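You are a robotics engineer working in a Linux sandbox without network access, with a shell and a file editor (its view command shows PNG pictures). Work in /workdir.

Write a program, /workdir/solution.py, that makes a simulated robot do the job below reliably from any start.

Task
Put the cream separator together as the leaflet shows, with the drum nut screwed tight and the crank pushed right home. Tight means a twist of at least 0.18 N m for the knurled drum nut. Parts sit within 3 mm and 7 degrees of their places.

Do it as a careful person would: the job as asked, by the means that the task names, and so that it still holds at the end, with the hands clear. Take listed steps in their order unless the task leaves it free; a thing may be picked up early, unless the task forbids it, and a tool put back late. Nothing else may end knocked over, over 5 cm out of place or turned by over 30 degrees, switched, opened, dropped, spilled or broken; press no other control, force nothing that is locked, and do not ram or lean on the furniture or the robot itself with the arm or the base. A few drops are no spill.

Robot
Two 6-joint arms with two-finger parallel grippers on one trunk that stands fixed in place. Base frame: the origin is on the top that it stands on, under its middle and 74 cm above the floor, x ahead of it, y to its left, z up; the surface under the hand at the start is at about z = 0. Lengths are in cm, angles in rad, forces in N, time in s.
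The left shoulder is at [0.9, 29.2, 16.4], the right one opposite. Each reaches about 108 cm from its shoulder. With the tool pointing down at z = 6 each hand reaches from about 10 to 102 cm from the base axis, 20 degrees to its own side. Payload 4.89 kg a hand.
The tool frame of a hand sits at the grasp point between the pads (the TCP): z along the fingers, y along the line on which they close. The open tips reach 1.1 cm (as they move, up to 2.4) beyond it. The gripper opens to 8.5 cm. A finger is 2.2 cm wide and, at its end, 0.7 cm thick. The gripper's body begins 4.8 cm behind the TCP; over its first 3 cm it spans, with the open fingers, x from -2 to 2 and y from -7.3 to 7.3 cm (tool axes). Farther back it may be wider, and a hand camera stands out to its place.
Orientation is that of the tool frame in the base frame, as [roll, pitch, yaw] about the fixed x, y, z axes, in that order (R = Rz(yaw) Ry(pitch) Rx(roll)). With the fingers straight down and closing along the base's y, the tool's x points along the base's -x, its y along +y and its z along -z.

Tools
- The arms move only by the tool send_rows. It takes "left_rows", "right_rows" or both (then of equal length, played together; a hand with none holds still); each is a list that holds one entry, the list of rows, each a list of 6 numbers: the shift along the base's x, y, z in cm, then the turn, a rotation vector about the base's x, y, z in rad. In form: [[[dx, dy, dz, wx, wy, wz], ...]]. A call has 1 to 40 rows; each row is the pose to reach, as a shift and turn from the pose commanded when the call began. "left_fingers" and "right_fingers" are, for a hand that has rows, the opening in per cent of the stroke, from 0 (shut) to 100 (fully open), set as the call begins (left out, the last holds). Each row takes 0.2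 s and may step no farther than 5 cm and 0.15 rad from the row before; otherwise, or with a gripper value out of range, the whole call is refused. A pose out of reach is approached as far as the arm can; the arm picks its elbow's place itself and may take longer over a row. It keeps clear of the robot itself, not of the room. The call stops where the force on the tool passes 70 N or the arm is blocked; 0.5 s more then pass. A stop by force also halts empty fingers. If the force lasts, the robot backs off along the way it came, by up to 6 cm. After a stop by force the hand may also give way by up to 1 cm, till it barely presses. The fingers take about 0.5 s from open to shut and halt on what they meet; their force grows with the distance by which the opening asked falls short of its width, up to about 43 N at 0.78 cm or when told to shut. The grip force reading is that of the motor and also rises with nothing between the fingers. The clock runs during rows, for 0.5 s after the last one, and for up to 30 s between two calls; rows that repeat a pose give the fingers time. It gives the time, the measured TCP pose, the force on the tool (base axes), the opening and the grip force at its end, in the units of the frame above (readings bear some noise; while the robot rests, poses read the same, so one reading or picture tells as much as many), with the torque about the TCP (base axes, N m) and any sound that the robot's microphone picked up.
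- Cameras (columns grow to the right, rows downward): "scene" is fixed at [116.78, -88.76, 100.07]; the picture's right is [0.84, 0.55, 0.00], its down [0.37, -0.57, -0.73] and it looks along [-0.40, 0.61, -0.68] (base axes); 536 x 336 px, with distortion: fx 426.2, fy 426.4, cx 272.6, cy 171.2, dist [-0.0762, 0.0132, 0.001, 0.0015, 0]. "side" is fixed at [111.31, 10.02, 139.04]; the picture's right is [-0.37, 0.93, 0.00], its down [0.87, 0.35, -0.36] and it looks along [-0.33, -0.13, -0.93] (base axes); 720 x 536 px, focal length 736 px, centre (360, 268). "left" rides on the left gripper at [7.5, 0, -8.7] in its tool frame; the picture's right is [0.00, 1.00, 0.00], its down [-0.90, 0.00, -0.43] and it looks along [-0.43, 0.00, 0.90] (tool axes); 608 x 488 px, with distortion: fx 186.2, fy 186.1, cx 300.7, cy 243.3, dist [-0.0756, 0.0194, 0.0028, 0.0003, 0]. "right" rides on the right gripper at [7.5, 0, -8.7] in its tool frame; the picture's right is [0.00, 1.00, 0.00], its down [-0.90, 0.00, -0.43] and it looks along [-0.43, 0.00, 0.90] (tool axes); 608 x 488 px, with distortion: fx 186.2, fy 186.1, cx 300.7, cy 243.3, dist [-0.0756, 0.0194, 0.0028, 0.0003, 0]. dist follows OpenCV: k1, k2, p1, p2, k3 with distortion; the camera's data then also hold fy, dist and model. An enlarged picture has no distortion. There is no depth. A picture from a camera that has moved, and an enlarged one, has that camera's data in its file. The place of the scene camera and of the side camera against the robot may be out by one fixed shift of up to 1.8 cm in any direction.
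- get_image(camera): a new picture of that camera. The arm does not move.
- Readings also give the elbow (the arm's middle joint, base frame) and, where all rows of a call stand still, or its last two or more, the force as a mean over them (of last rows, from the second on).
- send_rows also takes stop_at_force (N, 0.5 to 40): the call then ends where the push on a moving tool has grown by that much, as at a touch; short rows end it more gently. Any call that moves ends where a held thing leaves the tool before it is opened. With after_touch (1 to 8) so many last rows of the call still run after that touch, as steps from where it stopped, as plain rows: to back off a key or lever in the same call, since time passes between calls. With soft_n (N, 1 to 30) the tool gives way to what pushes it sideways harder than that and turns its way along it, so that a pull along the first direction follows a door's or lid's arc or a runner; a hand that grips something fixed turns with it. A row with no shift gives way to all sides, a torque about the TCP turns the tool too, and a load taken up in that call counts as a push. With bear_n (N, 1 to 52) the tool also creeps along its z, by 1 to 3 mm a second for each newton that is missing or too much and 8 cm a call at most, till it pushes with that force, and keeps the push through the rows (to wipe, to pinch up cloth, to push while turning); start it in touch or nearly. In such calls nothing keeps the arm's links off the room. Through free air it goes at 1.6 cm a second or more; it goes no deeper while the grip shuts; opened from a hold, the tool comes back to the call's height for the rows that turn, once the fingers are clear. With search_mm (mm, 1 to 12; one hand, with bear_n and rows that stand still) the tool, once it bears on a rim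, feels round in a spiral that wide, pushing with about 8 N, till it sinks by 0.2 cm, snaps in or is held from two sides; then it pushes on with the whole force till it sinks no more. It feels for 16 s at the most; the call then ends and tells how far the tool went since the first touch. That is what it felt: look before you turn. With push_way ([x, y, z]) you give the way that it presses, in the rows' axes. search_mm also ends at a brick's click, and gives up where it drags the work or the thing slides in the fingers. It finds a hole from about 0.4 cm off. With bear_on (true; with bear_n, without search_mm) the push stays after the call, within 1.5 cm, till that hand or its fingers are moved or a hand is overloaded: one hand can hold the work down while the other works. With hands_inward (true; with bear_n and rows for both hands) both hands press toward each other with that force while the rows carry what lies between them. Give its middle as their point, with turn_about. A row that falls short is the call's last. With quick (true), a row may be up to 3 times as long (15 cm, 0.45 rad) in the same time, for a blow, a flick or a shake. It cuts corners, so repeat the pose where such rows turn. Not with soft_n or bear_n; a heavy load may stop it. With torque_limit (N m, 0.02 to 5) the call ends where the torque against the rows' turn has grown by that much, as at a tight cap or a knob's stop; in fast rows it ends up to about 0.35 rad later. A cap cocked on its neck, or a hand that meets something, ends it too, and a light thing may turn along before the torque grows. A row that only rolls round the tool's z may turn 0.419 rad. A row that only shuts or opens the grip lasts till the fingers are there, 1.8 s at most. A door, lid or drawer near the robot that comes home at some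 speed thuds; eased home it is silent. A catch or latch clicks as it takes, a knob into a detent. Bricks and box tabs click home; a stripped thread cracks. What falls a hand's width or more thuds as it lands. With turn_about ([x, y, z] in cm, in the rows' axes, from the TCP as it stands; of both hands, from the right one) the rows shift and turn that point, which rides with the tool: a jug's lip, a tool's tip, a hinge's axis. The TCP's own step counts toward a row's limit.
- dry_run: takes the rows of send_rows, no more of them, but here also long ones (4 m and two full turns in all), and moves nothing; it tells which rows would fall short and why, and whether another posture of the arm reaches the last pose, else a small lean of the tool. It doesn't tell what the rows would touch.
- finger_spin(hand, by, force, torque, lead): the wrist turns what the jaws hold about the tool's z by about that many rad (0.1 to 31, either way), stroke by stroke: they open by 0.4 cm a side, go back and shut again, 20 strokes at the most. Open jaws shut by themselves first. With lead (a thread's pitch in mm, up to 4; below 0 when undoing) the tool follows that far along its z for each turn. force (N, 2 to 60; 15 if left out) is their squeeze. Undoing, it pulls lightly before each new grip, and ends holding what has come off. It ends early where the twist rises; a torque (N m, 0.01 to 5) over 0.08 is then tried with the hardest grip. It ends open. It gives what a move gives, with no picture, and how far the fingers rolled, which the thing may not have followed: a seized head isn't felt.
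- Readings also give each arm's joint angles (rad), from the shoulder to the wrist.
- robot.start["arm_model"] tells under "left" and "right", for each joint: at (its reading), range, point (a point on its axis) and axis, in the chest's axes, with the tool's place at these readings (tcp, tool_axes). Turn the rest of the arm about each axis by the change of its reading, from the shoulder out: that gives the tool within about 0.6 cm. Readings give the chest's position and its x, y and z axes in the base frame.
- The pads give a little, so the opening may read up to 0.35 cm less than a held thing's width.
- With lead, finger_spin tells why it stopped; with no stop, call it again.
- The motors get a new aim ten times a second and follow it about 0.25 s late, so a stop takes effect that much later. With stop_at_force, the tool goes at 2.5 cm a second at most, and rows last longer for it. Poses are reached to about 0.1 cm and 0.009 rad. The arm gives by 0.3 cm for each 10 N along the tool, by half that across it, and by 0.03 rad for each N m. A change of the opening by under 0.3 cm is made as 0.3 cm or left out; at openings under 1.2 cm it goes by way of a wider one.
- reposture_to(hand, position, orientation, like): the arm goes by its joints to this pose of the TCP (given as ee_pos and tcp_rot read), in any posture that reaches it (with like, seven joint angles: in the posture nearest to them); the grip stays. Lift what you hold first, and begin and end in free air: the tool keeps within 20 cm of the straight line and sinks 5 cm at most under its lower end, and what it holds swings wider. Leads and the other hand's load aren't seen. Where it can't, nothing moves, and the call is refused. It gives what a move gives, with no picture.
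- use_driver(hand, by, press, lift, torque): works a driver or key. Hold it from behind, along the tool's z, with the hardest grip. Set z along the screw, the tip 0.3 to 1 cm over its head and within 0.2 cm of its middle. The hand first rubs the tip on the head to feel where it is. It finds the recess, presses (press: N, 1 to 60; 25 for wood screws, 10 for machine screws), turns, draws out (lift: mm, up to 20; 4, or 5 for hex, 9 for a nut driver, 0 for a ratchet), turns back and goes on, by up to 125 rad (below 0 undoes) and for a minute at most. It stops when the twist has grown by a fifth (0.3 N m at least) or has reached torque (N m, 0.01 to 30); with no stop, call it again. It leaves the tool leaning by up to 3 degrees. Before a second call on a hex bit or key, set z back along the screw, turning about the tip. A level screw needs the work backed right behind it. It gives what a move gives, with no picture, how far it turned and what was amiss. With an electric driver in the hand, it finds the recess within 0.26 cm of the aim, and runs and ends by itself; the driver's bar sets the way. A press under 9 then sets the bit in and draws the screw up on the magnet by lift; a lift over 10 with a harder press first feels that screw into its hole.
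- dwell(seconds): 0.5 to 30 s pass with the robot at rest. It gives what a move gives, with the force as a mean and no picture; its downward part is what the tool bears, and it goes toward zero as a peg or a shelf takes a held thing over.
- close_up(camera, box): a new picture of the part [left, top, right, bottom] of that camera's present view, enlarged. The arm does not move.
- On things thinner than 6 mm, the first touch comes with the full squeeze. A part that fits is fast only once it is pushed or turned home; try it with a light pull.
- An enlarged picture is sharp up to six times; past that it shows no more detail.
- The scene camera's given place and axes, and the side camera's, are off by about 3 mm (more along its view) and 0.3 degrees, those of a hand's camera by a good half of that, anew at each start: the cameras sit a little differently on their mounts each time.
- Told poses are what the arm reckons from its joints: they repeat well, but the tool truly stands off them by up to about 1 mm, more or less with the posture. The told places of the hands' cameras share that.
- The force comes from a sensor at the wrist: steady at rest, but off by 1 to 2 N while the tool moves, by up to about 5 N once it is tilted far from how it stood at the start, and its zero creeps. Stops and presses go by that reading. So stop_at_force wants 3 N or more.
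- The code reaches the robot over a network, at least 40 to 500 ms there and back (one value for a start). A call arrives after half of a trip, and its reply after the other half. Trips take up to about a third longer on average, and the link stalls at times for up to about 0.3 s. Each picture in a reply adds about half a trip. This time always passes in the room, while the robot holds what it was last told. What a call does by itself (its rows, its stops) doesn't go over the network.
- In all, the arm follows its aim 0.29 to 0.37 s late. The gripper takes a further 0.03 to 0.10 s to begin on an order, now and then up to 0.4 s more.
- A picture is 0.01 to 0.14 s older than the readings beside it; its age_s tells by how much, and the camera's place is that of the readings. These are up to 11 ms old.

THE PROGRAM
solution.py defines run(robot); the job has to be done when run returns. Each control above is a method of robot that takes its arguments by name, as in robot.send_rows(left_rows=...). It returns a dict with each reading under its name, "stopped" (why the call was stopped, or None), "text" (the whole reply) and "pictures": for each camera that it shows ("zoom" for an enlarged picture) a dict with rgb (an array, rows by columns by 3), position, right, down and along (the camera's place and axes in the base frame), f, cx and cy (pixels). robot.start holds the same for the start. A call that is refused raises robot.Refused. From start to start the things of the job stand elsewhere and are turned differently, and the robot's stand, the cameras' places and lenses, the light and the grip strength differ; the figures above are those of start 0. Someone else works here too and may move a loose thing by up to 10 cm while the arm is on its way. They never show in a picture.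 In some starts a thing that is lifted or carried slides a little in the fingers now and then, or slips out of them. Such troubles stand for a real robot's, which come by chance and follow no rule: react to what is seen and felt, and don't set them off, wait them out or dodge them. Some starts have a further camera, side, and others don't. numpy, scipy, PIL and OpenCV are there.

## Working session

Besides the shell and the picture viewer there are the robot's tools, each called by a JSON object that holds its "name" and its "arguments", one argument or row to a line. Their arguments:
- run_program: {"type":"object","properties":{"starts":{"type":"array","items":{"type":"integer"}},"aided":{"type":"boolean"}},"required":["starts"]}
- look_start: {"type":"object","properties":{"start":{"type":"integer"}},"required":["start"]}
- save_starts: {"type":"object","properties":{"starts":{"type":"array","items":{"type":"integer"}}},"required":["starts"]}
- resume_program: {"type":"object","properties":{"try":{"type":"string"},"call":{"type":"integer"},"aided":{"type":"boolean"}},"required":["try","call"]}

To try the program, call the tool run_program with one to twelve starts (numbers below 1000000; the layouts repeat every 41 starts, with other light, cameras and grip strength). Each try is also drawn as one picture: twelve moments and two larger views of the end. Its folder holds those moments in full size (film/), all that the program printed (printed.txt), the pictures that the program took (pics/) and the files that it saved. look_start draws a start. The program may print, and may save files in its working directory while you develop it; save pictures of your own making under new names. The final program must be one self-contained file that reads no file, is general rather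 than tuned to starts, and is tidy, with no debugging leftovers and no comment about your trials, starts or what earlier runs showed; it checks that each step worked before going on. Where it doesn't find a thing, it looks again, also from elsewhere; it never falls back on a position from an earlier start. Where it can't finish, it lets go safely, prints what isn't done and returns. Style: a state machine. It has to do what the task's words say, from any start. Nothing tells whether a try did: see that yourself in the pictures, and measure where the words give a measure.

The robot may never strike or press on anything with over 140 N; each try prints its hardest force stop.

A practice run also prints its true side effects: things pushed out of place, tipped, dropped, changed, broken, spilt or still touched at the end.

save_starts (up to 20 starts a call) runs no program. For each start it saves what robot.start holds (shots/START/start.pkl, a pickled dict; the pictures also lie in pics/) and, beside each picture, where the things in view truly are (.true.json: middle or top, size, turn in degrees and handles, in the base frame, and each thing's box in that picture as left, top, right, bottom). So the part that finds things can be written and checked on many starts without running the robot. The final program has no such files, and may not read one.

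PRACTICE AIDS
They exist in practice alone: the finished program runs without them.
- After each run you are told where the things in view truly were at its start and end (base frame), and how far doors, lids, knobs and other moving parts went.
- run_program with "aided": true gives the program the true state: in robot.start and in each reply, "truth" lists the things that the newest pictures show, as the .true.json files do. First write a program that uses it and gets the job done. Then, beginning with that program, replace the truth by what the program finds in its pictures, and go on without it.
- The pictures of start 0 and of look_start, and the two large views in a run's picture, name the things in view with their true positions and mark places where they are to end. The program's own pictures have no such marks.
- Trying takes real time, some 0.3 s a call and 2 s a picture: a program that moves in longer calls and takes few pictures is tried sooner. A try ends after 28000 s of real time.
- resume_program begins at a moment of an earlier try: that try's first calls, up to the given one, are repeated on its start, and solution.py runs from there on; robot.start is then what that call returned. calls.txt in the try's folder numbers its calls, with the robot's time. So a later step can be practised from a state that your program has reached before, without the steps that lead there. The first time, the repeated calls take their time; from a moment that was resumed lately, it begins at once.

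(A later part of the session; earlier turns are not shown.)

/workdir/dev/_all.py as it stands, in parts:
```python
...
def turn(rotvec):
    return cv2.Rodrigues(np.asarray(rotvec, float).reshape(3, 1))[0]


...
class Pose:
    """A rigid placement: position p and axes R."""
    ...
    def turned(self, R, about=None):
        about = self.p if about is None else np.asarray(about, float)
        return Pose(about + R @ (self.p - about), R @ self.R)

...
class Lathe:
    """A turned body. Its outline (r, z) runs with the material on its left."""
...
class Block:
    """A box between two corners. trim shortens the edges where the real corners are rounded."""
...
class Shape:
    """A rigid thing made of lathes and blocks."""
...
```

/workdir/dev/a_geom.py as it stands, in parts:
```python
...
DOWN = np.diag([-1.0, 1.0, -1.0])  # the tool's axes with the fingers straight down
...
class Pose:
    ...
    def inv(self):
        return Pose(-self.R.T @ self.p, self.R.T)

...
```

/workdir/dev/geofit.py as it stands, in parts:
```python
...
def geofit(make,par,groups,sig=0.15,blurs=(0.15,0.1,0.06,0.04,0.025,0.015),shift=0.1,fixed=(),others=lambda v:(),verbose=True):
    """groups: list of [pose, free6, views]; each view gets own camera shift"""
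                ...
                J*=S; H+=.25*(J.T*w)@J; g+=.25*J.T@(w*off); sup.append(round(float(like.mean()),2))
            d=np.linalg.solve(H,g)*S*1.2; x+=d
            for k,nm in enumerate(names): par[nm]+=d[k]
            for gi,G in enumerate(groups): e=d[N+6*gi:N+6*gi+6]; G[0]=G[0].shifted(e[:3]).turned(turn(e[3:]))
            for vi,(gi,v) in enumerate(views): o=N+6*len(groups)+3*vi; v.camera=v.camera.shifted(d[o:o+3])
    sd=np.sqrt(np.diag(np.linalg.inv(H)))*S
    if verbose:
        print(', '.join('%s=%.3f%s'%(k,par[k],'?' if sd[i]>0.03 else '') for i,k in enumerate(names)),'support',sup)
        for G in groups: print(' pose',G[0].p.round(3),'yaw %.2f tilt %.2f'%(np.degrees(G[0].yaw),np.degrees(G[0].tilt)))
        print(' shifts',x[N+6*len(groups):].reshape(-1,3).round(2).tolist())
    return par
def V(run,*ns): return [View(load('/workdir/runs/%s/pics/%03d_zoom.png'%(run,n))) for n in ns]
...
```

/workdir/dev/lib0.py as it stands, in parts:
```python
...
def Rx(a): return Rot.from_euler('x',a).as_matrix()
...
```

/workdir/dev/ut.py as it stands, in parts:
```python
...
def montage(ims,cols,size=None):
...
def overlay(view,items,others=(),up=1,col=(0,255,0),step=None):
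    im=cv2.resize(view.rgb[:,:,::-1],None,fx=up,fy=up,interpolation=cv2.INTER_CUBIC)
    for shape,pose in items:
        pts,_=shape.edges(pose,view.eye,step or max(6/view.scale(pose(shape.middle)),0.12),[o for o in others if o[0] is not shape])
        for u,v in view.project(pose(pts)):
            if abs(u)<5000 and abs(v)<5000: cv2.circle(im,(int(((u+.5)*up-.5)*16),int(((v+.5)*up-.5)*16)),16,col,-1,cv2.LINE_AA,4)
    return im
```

View /workdir/pics/m.png

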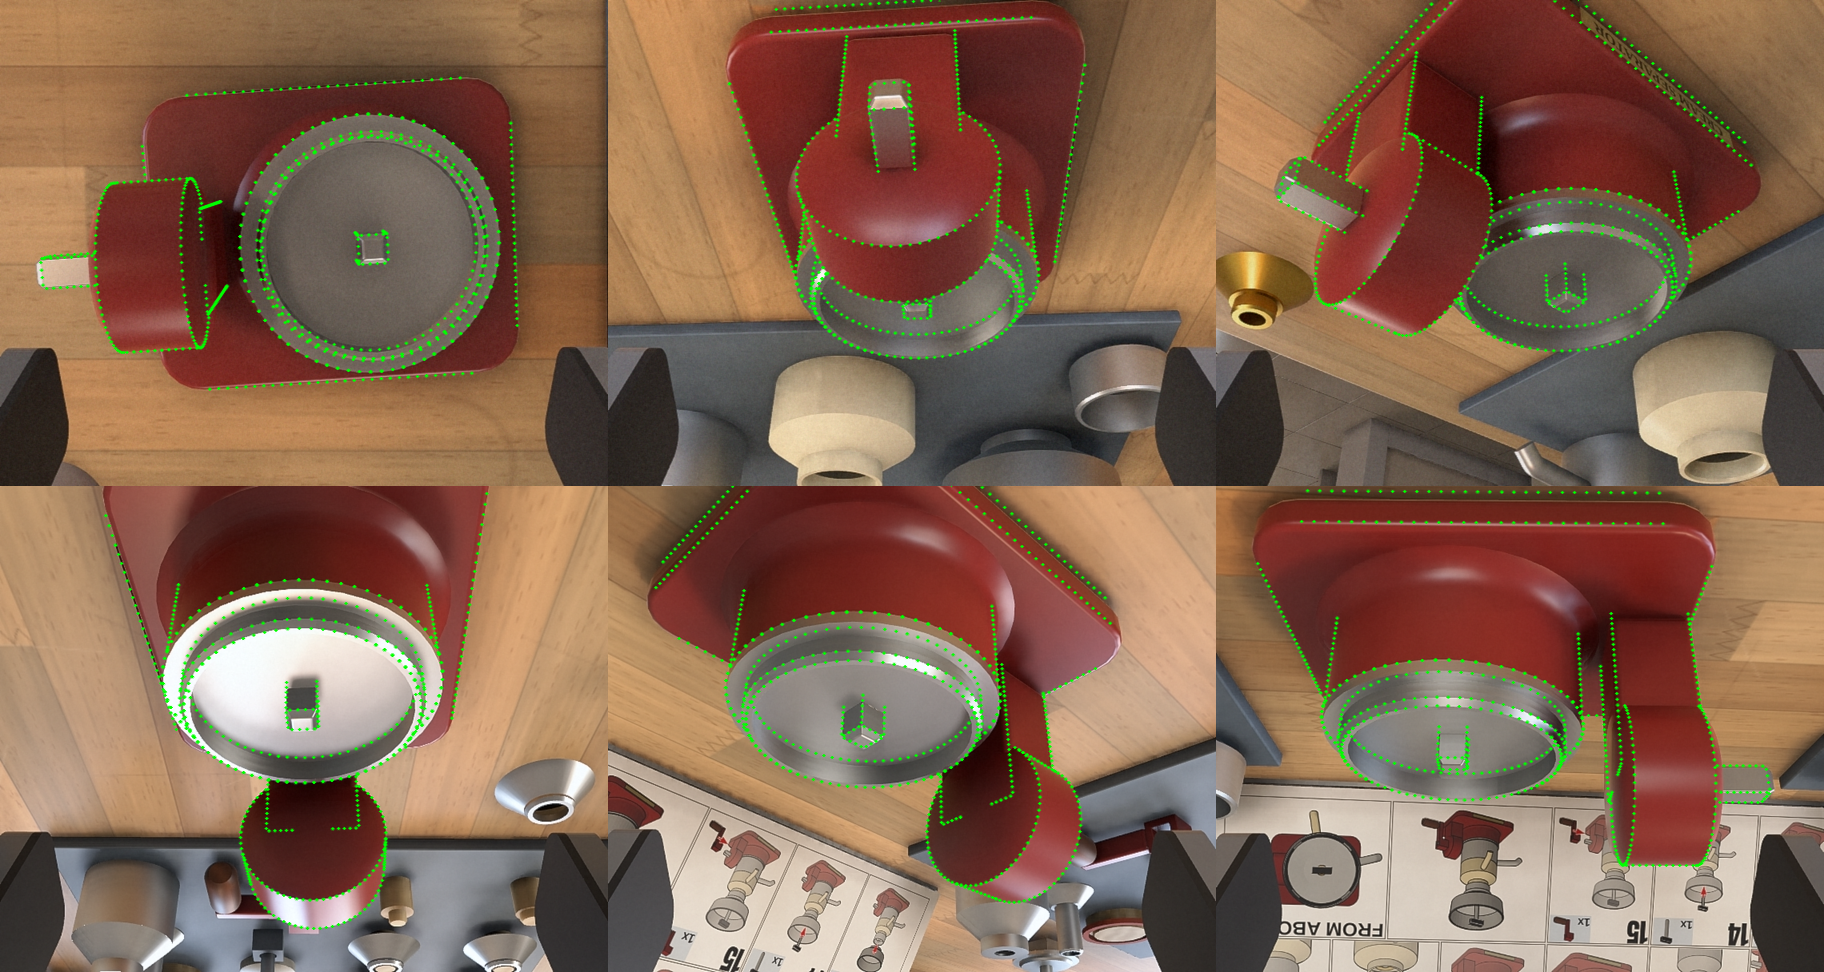

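```bash
cd /workdir; R=runs/008_start0/pics; Q=runs/009_start23/pics; python3 dev/ut.py pics/m.png 3 1.0 $R/015_zoom.png $R/017_zoom.png $R/020_zoom.png $R/084_zoom.png $R/086_zoom.png $R/089_zoom.png $Q/012_zoom.png $Q/016_zoom.png $Q/018_zoom.png; sed -n 1,200p dev/e4.py | head -60
```

```text
def run(robot):
    b=Bot(robot); t0=time.time()
    T={t['name']:t for t in robot.start['truth']}
    sx=T['separator stand']['centre'][0]
    if abs(sx-50.5)<0.2:   # left-mat parts, start 0
        h,o,sg='left','right',-1
        parts=[('chamber',38.82,24.56,2.7,5.7,0,1.5,7,0.5,0),('tank',42.34,38.49-6.65,5.2,0.4,0,2,16,1.5,0),('cream',54.95,28.39,5.9,4.76,0,1.5,12,2,0),('steel',66.9,35.45,6.1,8.0,0,0.5,12,2.5,np.pi/2)]
    else:
        h,o,sg='right','left',1
        g=lambda n:T[n]['centre'][:2]
        if sx<45: parts=[('drum seal',*g('drum seal'),1.3,6.1,5.3,1.5,7,-0.5,0),('drum seal',*g('drum seal'),1.3,6.1,0,1.5,7,-0.5,0),('milk float',*g('milk float'),2.0,1.0,0,2,6,0.3,0),('milk stopper',*g('milk stopper'),7.2,3.4,0,2,9,2.5,0),('separator crank',g('separator crank')[0]+0.0,g('separator crank')[1]-1.55,1.2,0.9,0,2,9,-0.5,0)]
        else: parts=[('milk distributor',*g('milk distributor'),4.1,1.65,0,2,6,1.0,0),('brass cone',*g('brass cone'),3.2,2.0,0,2,6,0.5,0),('drum hood',*g('drum hood'),6.3,3,0,2,8,2.5,0)]
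    P=np.array([55,-10*sg,30.])
    b.go(h,[50,-40*sg,30]); b.go(o,[55,38*sg,38])
    for name,x,y,tip,w,wc,op,size,drop,yaw in parts:
      try:
        z=tip+ext(w); G=Rz(yaw)@DOWN
        b.go(h,[x,y,22],G,fingers=pc(w+op)); b.go(h,[x,y,z+5],hold=1); 
        b.zoom(h,[x,y,tip],14)
        b.go(h,[x,y,z],step=1,stop_at_force=4)
        b.go(h,fingers=pc(wc),hold=4,tag=name+' grip'); p=b.cmd[h][0].copy()
        r=b.go(h,[x,y,22],hold=2,tag='lifted',step=2)
        if r['stopped']: b.go(h,[x,y,22],fingers=100); continue
        b.zoom(h,[x,y,22-ext(w)-drop],size+1)
        G2=Rz(-sg*np.pi/2*(-1))@DOWN
        off=G2@G.T@np.array([0,-6.65 if name=='tank' else 0,0])
        b.go(h,P+[0,0,ext(w)+drop]+off,G2,hold=2)
        b.view(o,P,24 if size>10 else 20,-sg*np.pi/2,np.pi/2,hold=2); b.zoom(o,P,size)
        Q=Rx(0.8*sg)
        b.go(h,P+Q@(np.array([0,0,ext(w)+drop])+off),Q@G2,hold=2); b.zoom(o,P,size)
        b.rel(o,[0,30*sg,5])
        b.go(h,[x,y,22],G); b.go(h,p+[0,0,3]); b.go(h,p+[0,0,0.05],step=1,stop_at_force=4)
        b.go(h,fingers=pc(w+op),hold=3); b.go(h,[x,y,22])
      except robot.Refused as e: print('refused',e); b.rel(h,[0,0,10])
    if h=='left':
        S=np.array([50.5,7.9,5.5])
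        b.go('left',[50,45,30],DOWN); b.go('right',[50,-30,30],DOWN)
        for yaw,tilt,d in ((0,0.1,25),(np.pi/2,0.9,25),(0.8,0.9,25)):
            b.view('right',S,d,yaw,tilt,hold=2); b.zoom('right',S,17)
        b.go('right',[50,-50,30],DOWN); b.go('left',[60,20,30],Rz(-1.5)@DOWN)
        for yaw,tilt,d in ((-1.57,0.9,25),(-2.3,1.0,25),(-3.07,1.1,25)):
            b.view('left',S,d,yaw,tilt,hold=2); b.zoom('left',S,17)
    print(time.time()-t0)
```

View /workdir/pics/m.png

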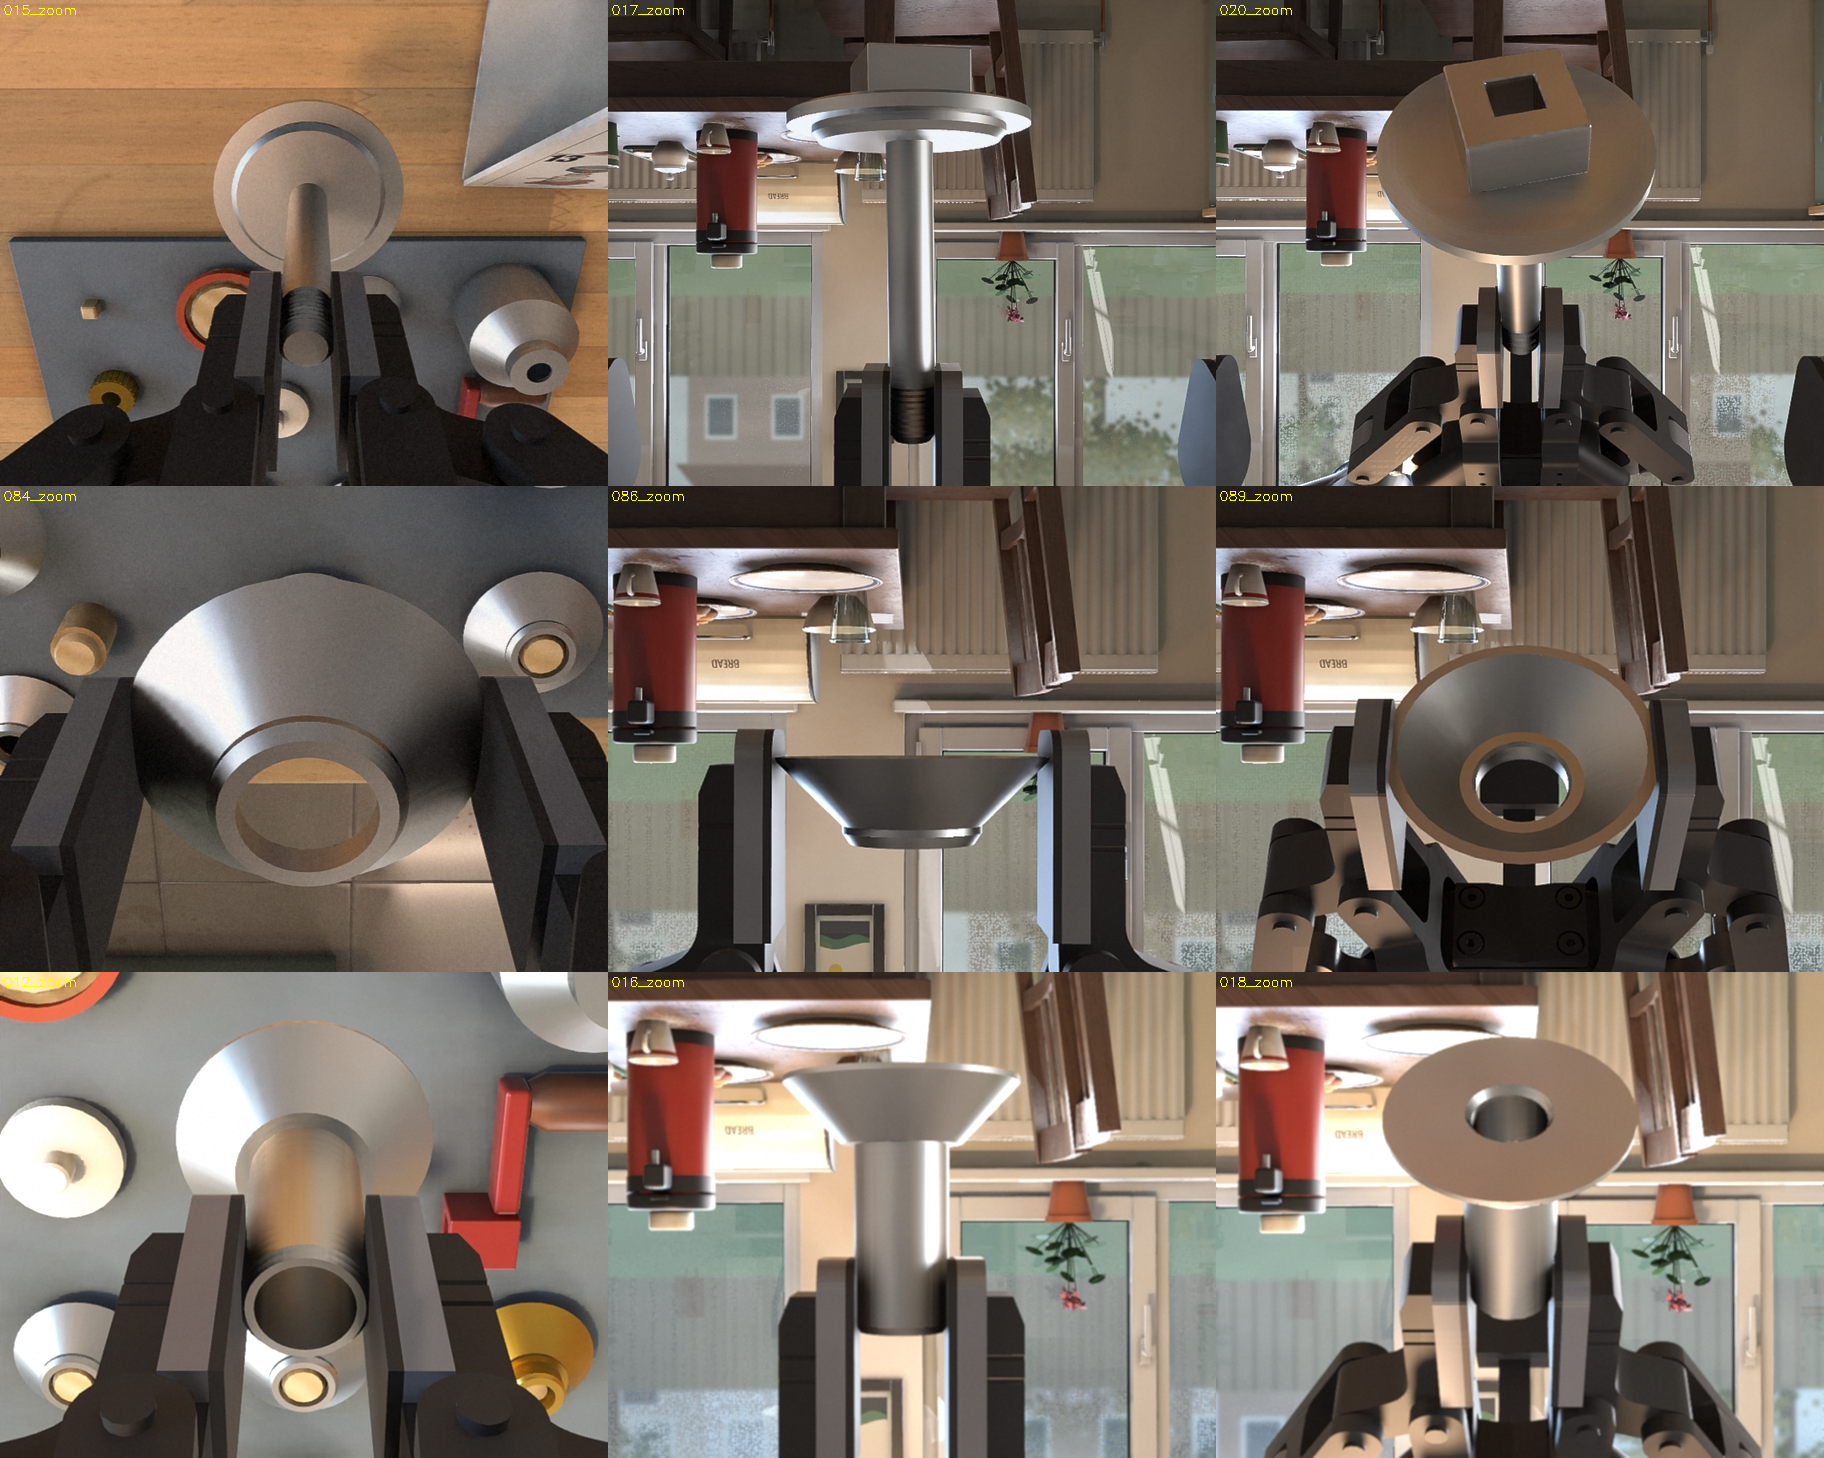

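```bash
cd /workdir; R=runs/009_start13/pics; Q=runs/009_start23/pics; ls $R/*zoom.png | xargs -n1 basename | tr '\n' ' '; python3 dev/ut.py pics/m.png 4 0.8 $Q/036_zoom.png $Q/040_zoom.png $Q/042_zoom.png $R/032_zoom.png $Q/060_zoom.png $Q/064_zoom.png $Q/066_zoom.png $R/055_zoom.png $R/074_zoom.png $R/079_zoom.png $R/081_zoom.png runs/008_start0/pics/191_zoom.png; cat dev/e3.py | head -50
```

```text
006_zoom.png 015_zoom.png 023_zoom.png 028_zoom.png 032_zoom.png 035_zoom.png 046_zoom.png 051_zoom.png 055_zoom.png 058_zoom.png 069_zoom.png 074_zoom.png 079_zoom.png 081_zoom.png def run(robot):
    b=Bot(robot); t0=time.time()
    b.go('right',[50,-40,30])
    b.go('left',[55,30,38])
    b.view('left',[55,-8,28],20,-np.pi/2,np.pi/2,hold=2)
    parts=[('drum bottom',29.4,-34.7,8.0,1.2,0,3,12,3),('drum seal',39.4,-30.2,1.5,6.1,5.7,1.5,7,0),('milk distributor',39.4,-21.8,3.9,1.65,0,2,6,1.0),('cone disc',56.2,-30.2,1.3,5.2,0,1.5,6,0),
       ('cone disc',60.8,-42.4,0.85,5.2,0,1.5,6,0),('brass cone',66.8,5.6,1.6,2.0,0,2,6,0.5),('drum hood',39.4,-13.4,6.3,3,0,2,8,2.5),('milk float',47.5,-27.5,2.1,1.0,0,2,6,0.3),('milk stopper',47.8,-21.8,7.2,3.4,0,2,9,3)]
    for name,x,y,tip,w,wc,op,size,drop in parts:
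      try:
        z=tip+ext(w)
        b.go('right',[x,y,22],DOWN,fingers=pc(w+op)); b.go('right',[x,y,z+5]); 
        b.last=robot.get_image(camera='right'); t=truth(b,name,(x,y)); print(t); x,y=t['centre'][:2]; b.last=robot.dwell(seconds=0.5)
        b.go('right',[x,y,z+5]); b.go('right',[x,y,z],step=1,stop_at_force=4)
        b.go('right',fingers=pc(wc),hold=4,tag=name+' grip'); p=b.cmd['right'][0].copy()
        b.go('right',[x,y,22],hold=2,tag='lifted')
        b.zoom('right',[x,y,22-ext(w)-drop],size+1)
        if name=='brass cone': b.go('right',[60,-12,22])
        b.go('right',[55,-8,28+ext(w)+drop],Rz(np.pi/2)@DOWN,hold=2); b.zoom('left',[55,-8,28],size)
        R=Rx(0.9)@Rz(np.pi/2)@DOWN
        b.go('right',np.array([55,-8,28])-R[:,2]*(ext(w)+drop),R,hold=2); b.zoom('left',[55,-8,28],size)
        if name=='brass cone': b.go('right',[60,-12,22],DOWN)
        b.go('right',[x,y,22],DOWN); b.go('right',p+[0,0,3]); b.go('right',p+[0,0,0.05],step=1,stop_at_force=4,tag='put')
        b.go('right',fingers=pc(w+op),hold=3); b.go('right',[x,y,22])
      except robot.Refused as e: print('refused',e); b.rel('right',[0,0,10])
    print(time.time()-t0)
```

View /workdir/pics/m.png

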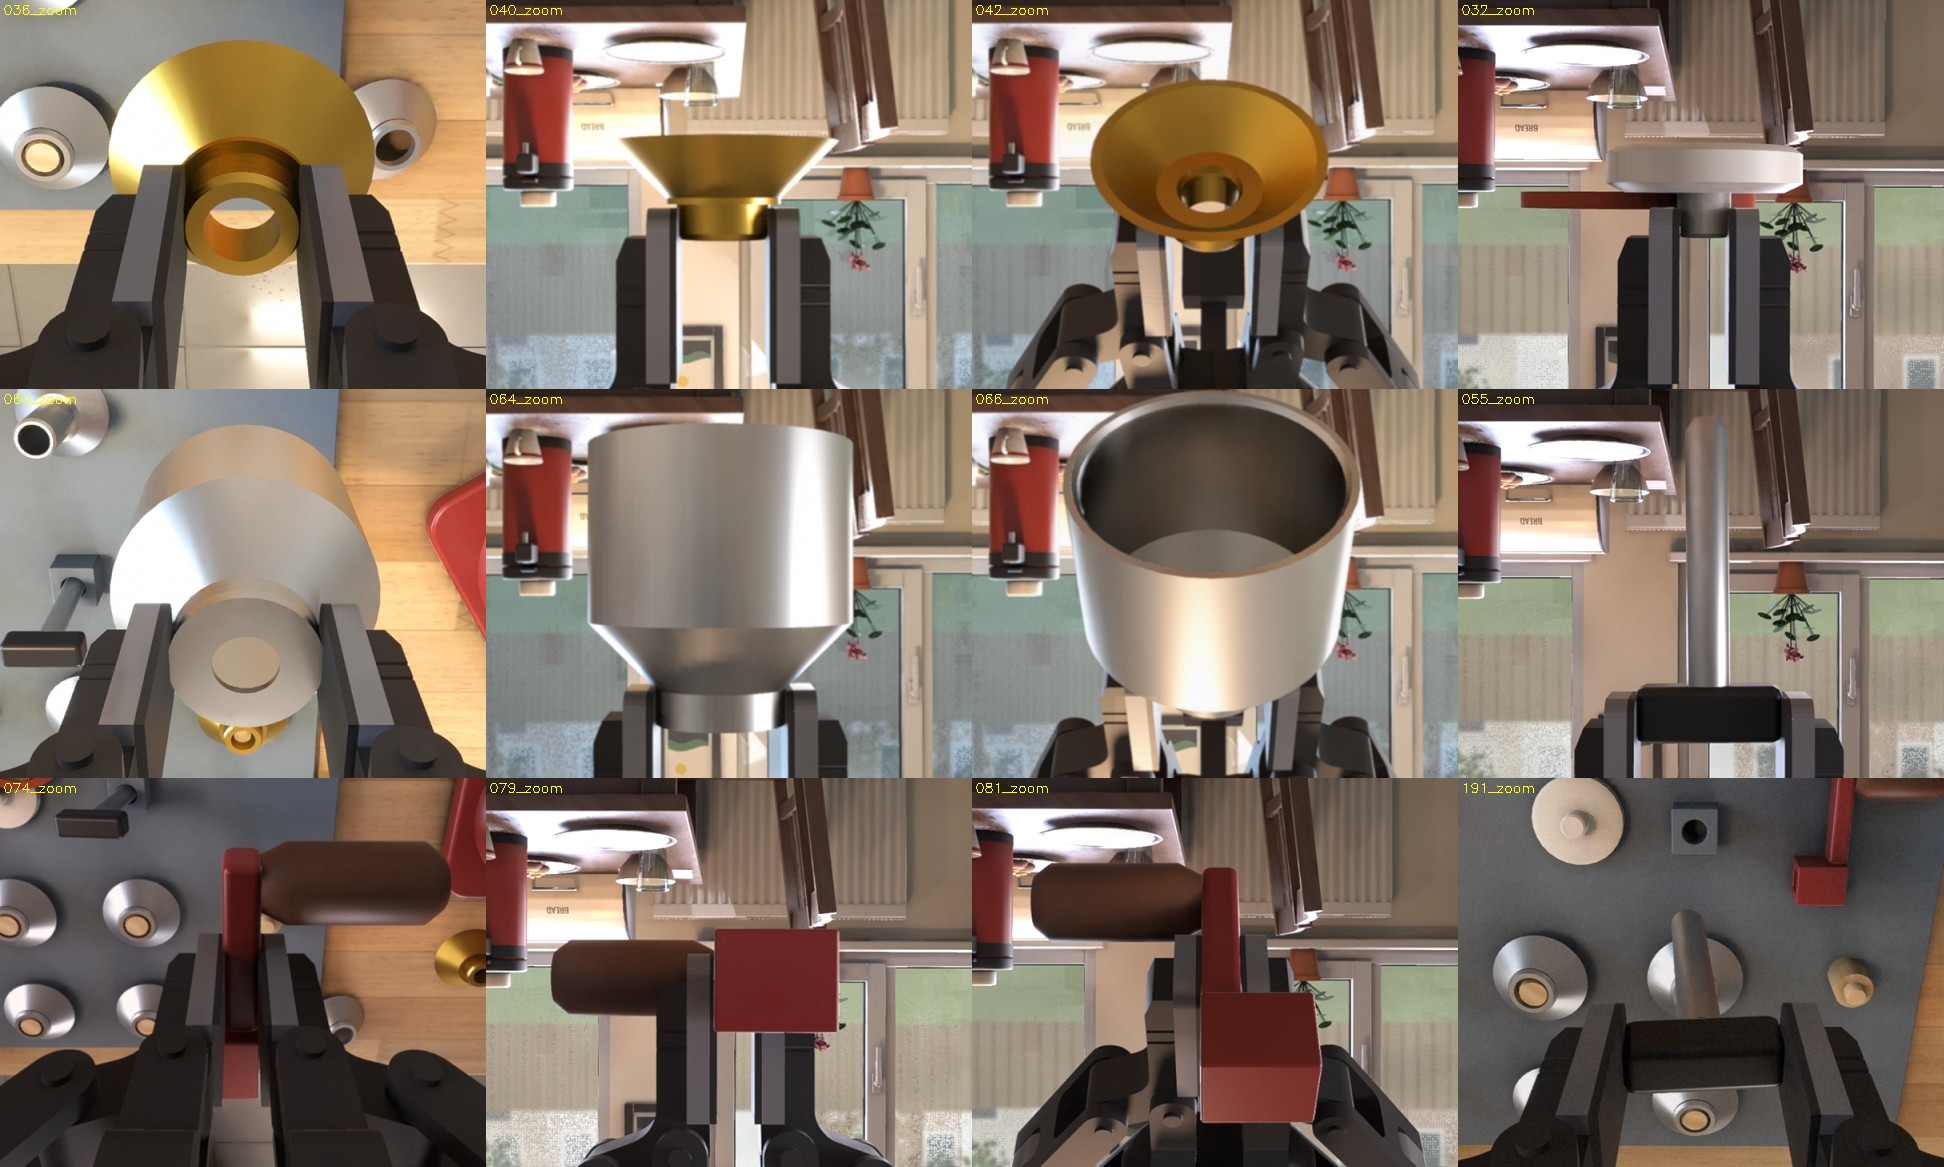

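```bash
cd /workdir; R=runs/009_start0/pics; python3 dev/ut.py pics/m.png 4 0.8 $R/006_zoom.png $R/011_zoom.png $R/015_zoom.png $R/018_zoom.png $R/029_zoom.png $R/035_zoom.png $R/039_zoom.png $R/041_zoom.png $R/053_zoom.png $R/058_zoom.png $R/062_zoom.png $R/065_zoom.png $R/077_zoom.png $R/082_zoom.png $R/086_zoom.png $R/088_zoom.png
```

```text
(no output)
```

View /workdir/pics/m.png

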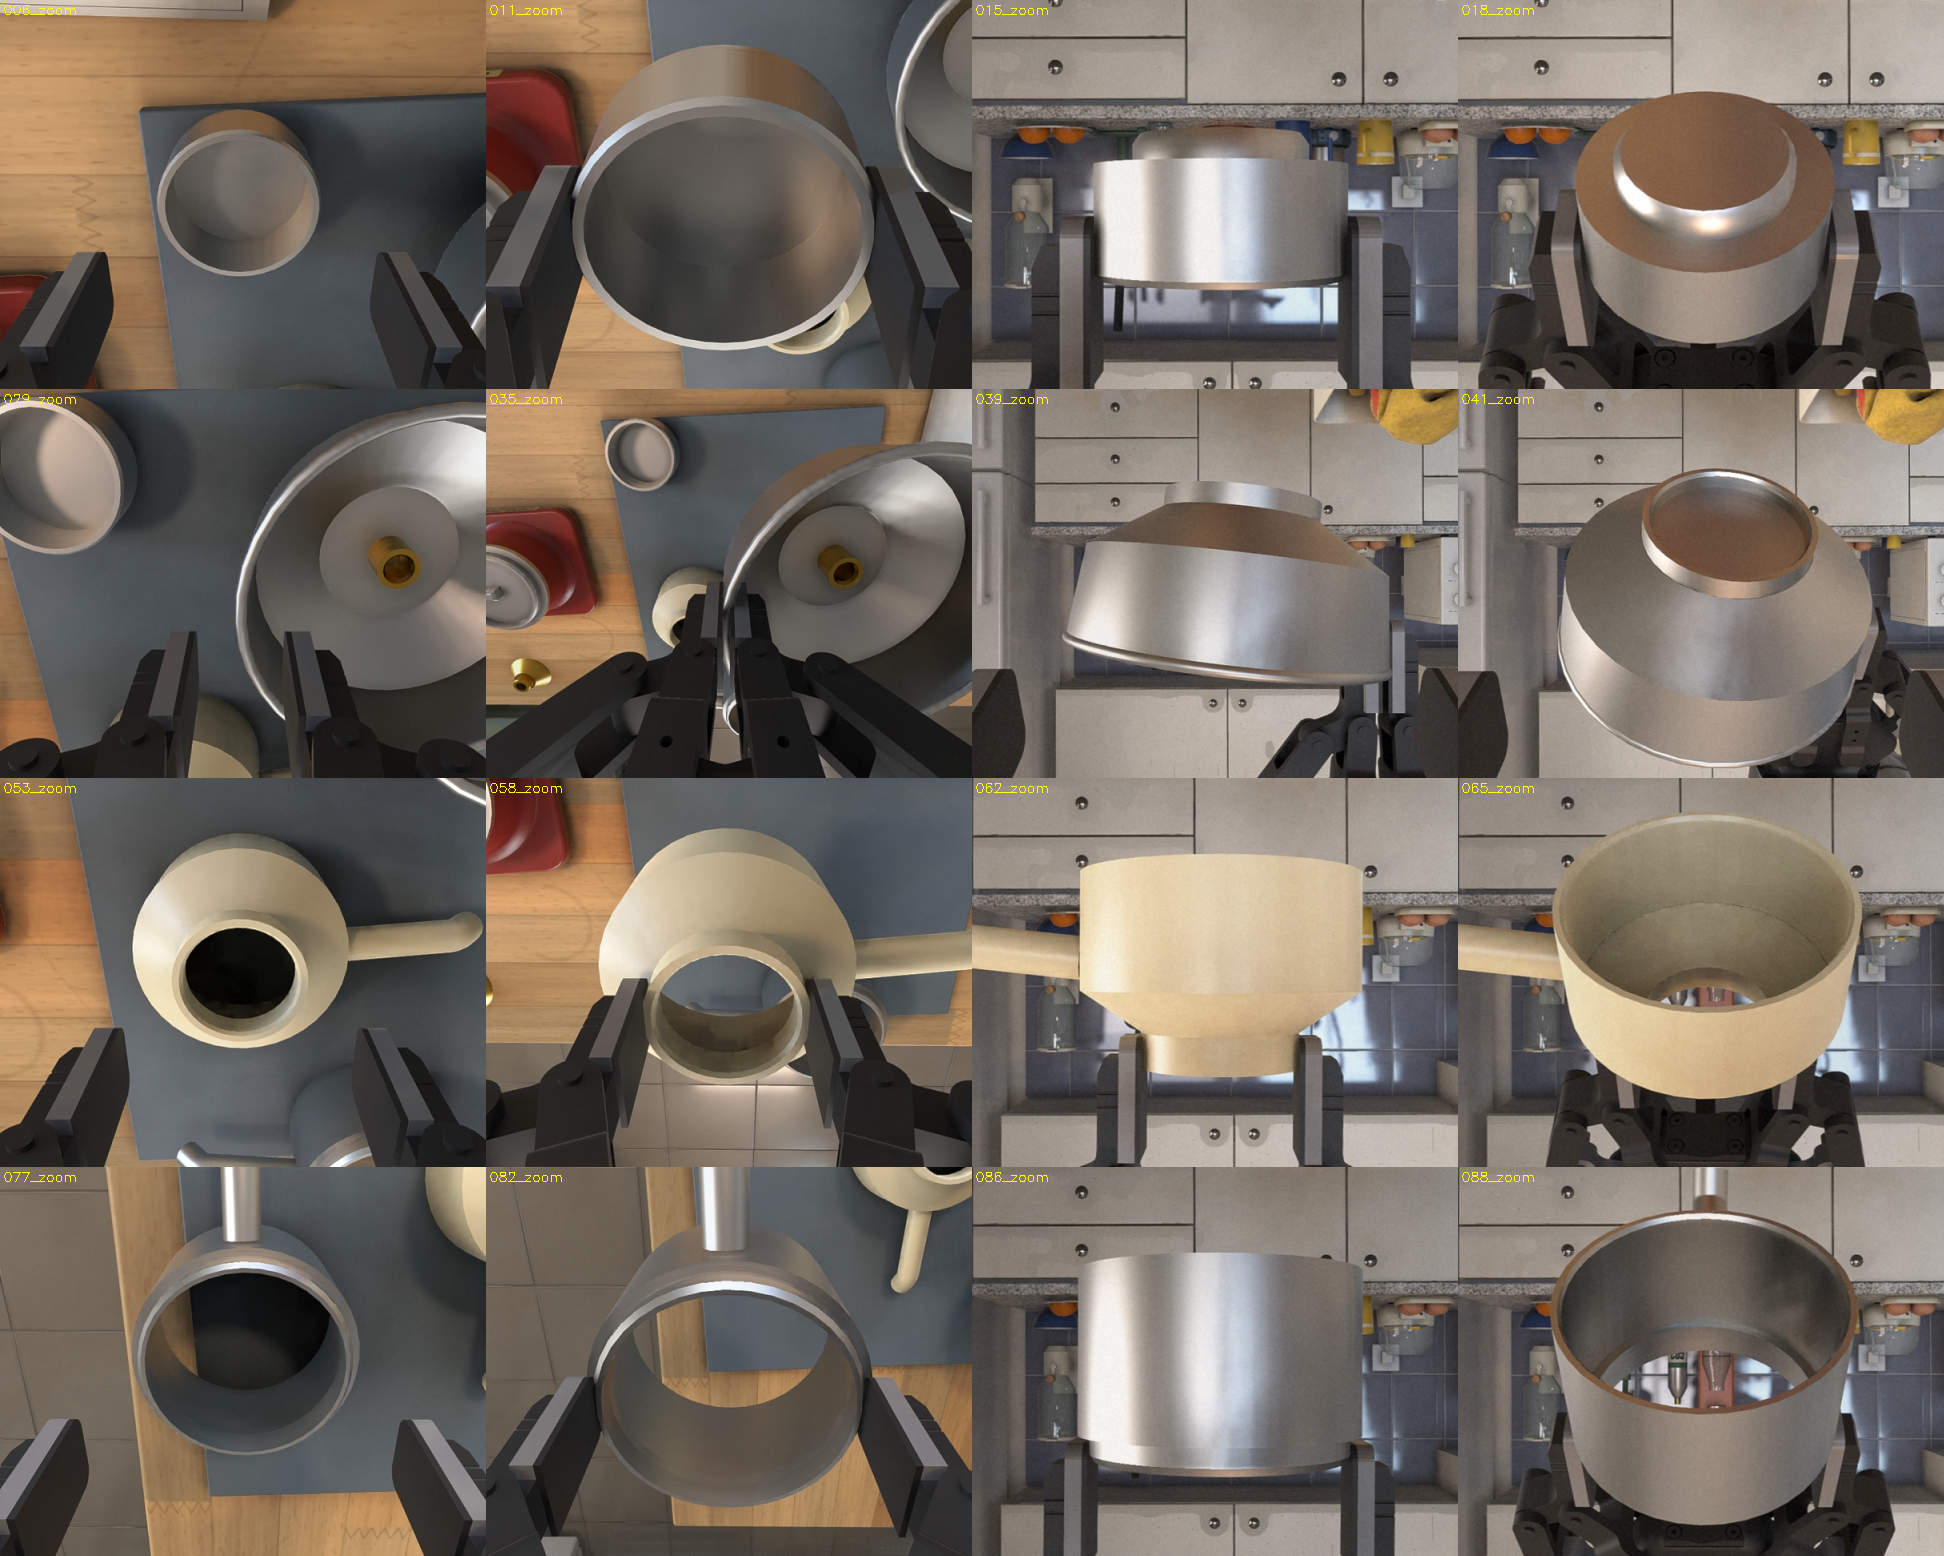

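```bash
cd /workdir/dev; cat > g_parts.py <<'EOF'
from geofit import *
def ext(w): return -3.3+np.sqrt(5.72**2-(w/2-0.6)**2)
def grip(w):
    e=ext(w); P=[]
    for s in (-1,1):
        P+=[Block((-1.1,s*w/2,e-3.75),(1.1,s*(w/2+0.7),e)),Block((-1.2,s*(w/2+.7),e-5),(1.2,s*(w/2+1.4),e-0.6)),Block((-2,s*(w/2),e-5.5),(2,s*(w/2+3.1),e-3.9))]
    return Shape(*P,Block((-2,-4,-8),(2,4,-4.8)))
CAM=Pose((7.5,0,-8.7),np.c_[[0,1,0],[-0.901,0,-0.4338],[-0.4338,0,0.901]])
Rz=lambda a:turn(Z*a); Rx=lambda a:turn(X*a)
def groups(run,ns,w,h,drop,e3=False,sg=1,side=(0,0),roll=0,yaw=0):
    """h: height of the finger tips over the part's origin"""
    vs=V(run,*ns); e=ext(w); hold=Pose((side[0],side[1],e+h),DOWN@Rz(yaw)); hold=hold.turned(Rx(roll),[0,0,e])
    P=np.array([55,-8,28.]) if e3 else np.array([55,-10*sg,30.]); G2=Rz(sg*np.pi/2)@DOWN; Q=Rx(0.9 if e3 else .8*sg)
    off=np.array([0,0,e+drop])+G2@np.array([0,-side[1],0])
    tools=[vs[0].camera@CAM.inv(),Pose(P+off,G2),Pose(P+Q@off,Q@G2)]
    g=grip(w)
    for v,t in zip(vs,tools): v.occ=[(g,t)]
    return [[t@hold,[.15,.15,.15,.04,.04,.1],[v]] for v,t in zip(vs,tools)]
M={}
def drum(R,z0,z1,rs,z2,z3,rc,r,H,hb,sk): return [Lathe([(0,z0),(R,z0),(R,z1),(rs,z1),(rs,z2),(rc,z3),(r,z3),(r,H-0.1),(r-.1,H),(0,H)]),Block((-hb,-hb,0),(hb,hb,z0)),Block((-sk,-sk,-0.001),(sk,sk,0.01))]
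M['drum']=(drum,dict(R=3.0,z0=1.3,z1=1.6,rs=2.42,z2=1.95,z3=2.1,rc=2.3,r=0.6,H=9.8,hb=1.35,sk=0.6),lambda:groups('008_start0',(15,17,20),1.2,8.0,3,True,yaw=.09),('H',))
def disc(R,t,ri,r1,z1,z2,r2,H,rh,zi,rj): return [Lathe([(ri,0),(R,0),(R,t),(r1,z1),(r1,z2),(r2,z2),(r2,H),(rh,H),(rh,zi),(rj,zi),(ri,0)],plain=(2,))]
M['disc']=(disc,dict(R=2.6,t=0.03,ri=2.42,r1=1.3,z1=1.28,z2=1.42,r2=1.17,H=1.6,rh=0.93,zi=1.2,rj=1.22),lambda:groups('008_start0',(84,86,89),5.2,-0.4,0,True),('R','t'))
def dist(R,t,r1,z1,r,H,rh,rc): return [Lathe([(rc,0),(R,0),(R,t),(r1,z1),(r,z1),(r,H-.1),(r-.08,H),(rh,H),(rh,rc-rh),(rc,0)])]
M['dist']=(dist,dict(R=2.15,t=0.1,r1=0.97,z1=1.3,r=0.85,H=4.6,rh=0.66,rc=0.78),lambda:groups('009_start23',(12,16,18),1.7,3.3,1.0),('R',))
def brass(R,t,ri,r1,z1,z2,r2,H,rh,zi,rj): return [Lathe([(ri,0),(R,0),(R,t),(r1,z1),(r1,z2),(r2,z2),(r2,H),(rh,H),(rh,zi),(rj,zi),(ri,0)],plain=(2,))]
M['brass']=(brass,dict(R=2.6,t=0.03,ri=2.42,r1=1.3,z1=1.35,z2=1.5,r2=1.05,H=2.2,rh=0.7,zi=1.2,rj=1.25),lambda:groups('009_start23',(36,40,42),2.1,1.5,0.5),('R','t'))
def hood(R,z1,rn,z2,H,rh,ri): return [Lathe([(ri,0),(R,0),(R,z1),(rn,z2),(rn,H),(rh,H),(rh,H-.15),(ri-.1,z1-.1),(ri-.1,0.15),(ri,0)],plain=(7,))]
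M['hood']=(hood,dict(R=3.0,z1=4.1,rn=1.5,z2=5.55,H=6.3,rh=0.66,ri=2.82),lambda:groups('009_start23',(60,64,66),3.0,5.5,2.5),('R',))
def flt(R,c,z1,z2,r,H): return [Lathe([(0,0),(R-c,0),(R,c),(R,z1),(R-c,z2),(r,z2),(r,H-.1),(r-.1,H),(0,H)])]
M['float']=(flt,dict(R=2.2,c=0.2,z1=0.8,z2=1.0,r=0.58,H=2.0),lambda:groups('009_start13',(28,32,35),1.16,1.3,0.3),('R',))
def stop(r,rt,zt,z1,H,a,b): return [Lathe([(0,0),(rt,0),(r,zt),(r,z1)]),Block((-a,-b,z1),(a,b,H),trim=.15)]
M['stop']=(stop,dict(r=.5,rt=.3,zt=.4,z1=6.3,H=7.5,a=1.7,b=.6),lambda:groups('009_start13',(51,55,58),3.4,6.4,2.5,yaw=np.pi/2),('a',))
def cham(R,z0,H,rs,ri,zf,rb,c): return [Lathe([(0,0),(rb,0),(rs,.3),(rs,z0),(R,z0),(R,H-c),(R-c,H),(ri,H),(ri,zf),(0,zf)],plain=(2,))]
M['cham']=(cham,dict(R=2.9,z0=.7,H=3.4,rs=2.0,ri=2.62,zf=1.0,rb=1.8,c=.1),lambda:groups('009_start0',(11,15,18),5.8,1.9,0.5,sg=-1),('R',))
def tank(R,H,rw,zw,rf,zf,ri,rl,zl,rs,zs,rh): return [Lathe([(0,zf),(ri,zf),(ri,0),(rf,0),(rf,zf),(rw,zw),(R-.1,H-.3),(R,H-.15),(R-.15,H),(R-.3,H-.15),(rw-.2,zw+.05),(rl,zl),(rs,zl),(rs,zs),(rh,zs),(rh,zl),(0,zl)],plain=(6,8))]
M['tank']=(tank,dict(R=6.8,H=6.1,rw=6.3,zw=2.4,rf=3.25,zf=0.7,ri=3.0,rl=3.1,zl=1.0,rs=0.9,zs=2.6,rh=0.6),lambda:groups('009_start0',(35,39,41),.3,4.4,1.5,sg=-1,side=(0,6.5),roll=-0.12),('R',))
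def cream(R,z1,rn,z2,H,rh,ri,rj): return [Lathe([(ri,0),(R,0),(R,z1),(rn,z2),(rn,H),(rj,H),(rh,H-.15),(rh,z2),(ri-.1,z1-.1),(ri-.1,.15),(ri,0)],plain=(8,))]
M['cream']=(cream,dict(R=4.3,z1=3.7,rn=2.45,z2=5.1,H=6.1,rh=2.05,ri=4.12,rj=2.22),lambda:groups('009_start0',(58,62,65),4.9,5.1,2,sg=-1),('R',))
def steel(R,z1,rl,z2,H,rt,rh,ri): return [Lathe([(ri,0),(R,0),(R,z1),(rl,z1),(rl,z2),(rt,H),(rh,H),(rh,z1),(ri-.1,z1-.3),(ri-.1,.15),(ri,0)],plain=(8,))]
M['steel']=(steel,dict(R=4.3,z1=5.3,rl=4.0,z2=5.85,H=6.0,rt=3.85,rh=3.72,ri=4.12),lambda:groups('009_start0',(82,86,88),8.0,5.3,2.5,sg=-1),('R',))
ims=[]
for k in sys.argv[1:]:
    make,par,gs,fixed=M[k]; G=gs(); print(k); occ=lambda v:v.occ
    geofit(make,par,G,sig=1e-4,shift=1e-4,others=occ,blurs=(.25,.15,.08,.04),verbose=False)
    par=geofit(make,par,G,sig=0.1,shift=1e-4,others=occ,fixed=fixed,blurs=(.06,.04,.025,.015))
    sh=Shape(*make(**par)); ims+=[overlay(g[2][0],[(sh,g[0])],g[2][0].occ,step=.2) for g in G]
cv2.imwrite('/workdir/pics/m.png',montage(ims,6,(456,366)))
EOF
sed -i "s/^    print(' shifts'/    pass#/; s/        print(' shifts'/        if shift>.01: print(' shifts'/; s/        for G in groups: print/        for G in groups[:1]: print/" geofit.py; python3 g_parts.py drum disc dist brass hood float stop cham
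```

```text
drum
R=3.088, z0=1.489, z1=1.804, rs=2.472, z2=2.005, z3=2.209, rc=2.289, r=0.592, hb=1.275, sk=0.544 support [0.57, 0.6, 0.57]
 pose [ 26.772 -25.416  11.667] yaw 5.21 tilt 1.35
disc
ri=2.360, r1=1.300, z1=1.284, z2=1.185, r2=1.158, H=1.622, rh=0.915, zi=1.169, rj=1.227 support [0.57, 0.69, 0.61]
 pose [ 56.118 -30.216  20.343] yaw -0.31 tilt 0.68
dist
t=0.001, r1=0.857, z1=1.157, r=0.844, H=4.559, rh=0.638, rc=0.760 support [0.59, 0.4, 0.62]
 pose [ 44.307 -16.726  16.361] yaw -0.01 tilt 0.25
brass
ri=2.360, r1=1.310, z1=1.265, z2=1.411, r2=0.971, H=2.197, rh=0.661, zi=1.250, rj=1.223 support [0.7, 0.52, 0.54]
 pose [61.11  -8.332 18.031] yaw -0.03 tilt 0.66
hood
z1=4.008, rn=1.496, z2=5.502, H=6.305, rh=0.652, ri=2.832 support [0.73, 0.64, 0.68]
 pose [44.314 -8.303 14.178] yaw 0.19 tilt 0.26
float
c=0.152, z1=0.811, z2=1.021, r=0.597, H=2.024 support [0.47, 0.55, 0.58]
 pose [ 42.815 -25.319  18.41 ] yaw 0.09 tilt 0.59
stop
r=0.511, rt=0.341, zt=0.311, z1=6.240, H=7.466?, b=0.468 support [0.72, 0.64, 0.54]
 pose [ 42.708 -16.861  13.171] yaw 90.25 tilt 0.91
cham
z0=0.703, H=3.291, rs=2.028, ri=2.584, zf=0.984, rb=1.845, c=0.116 support [0.7, 0.51, 0.62]
 pose [38.836 24.534 17.947] yaw 0.03 tilt 0.47
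```

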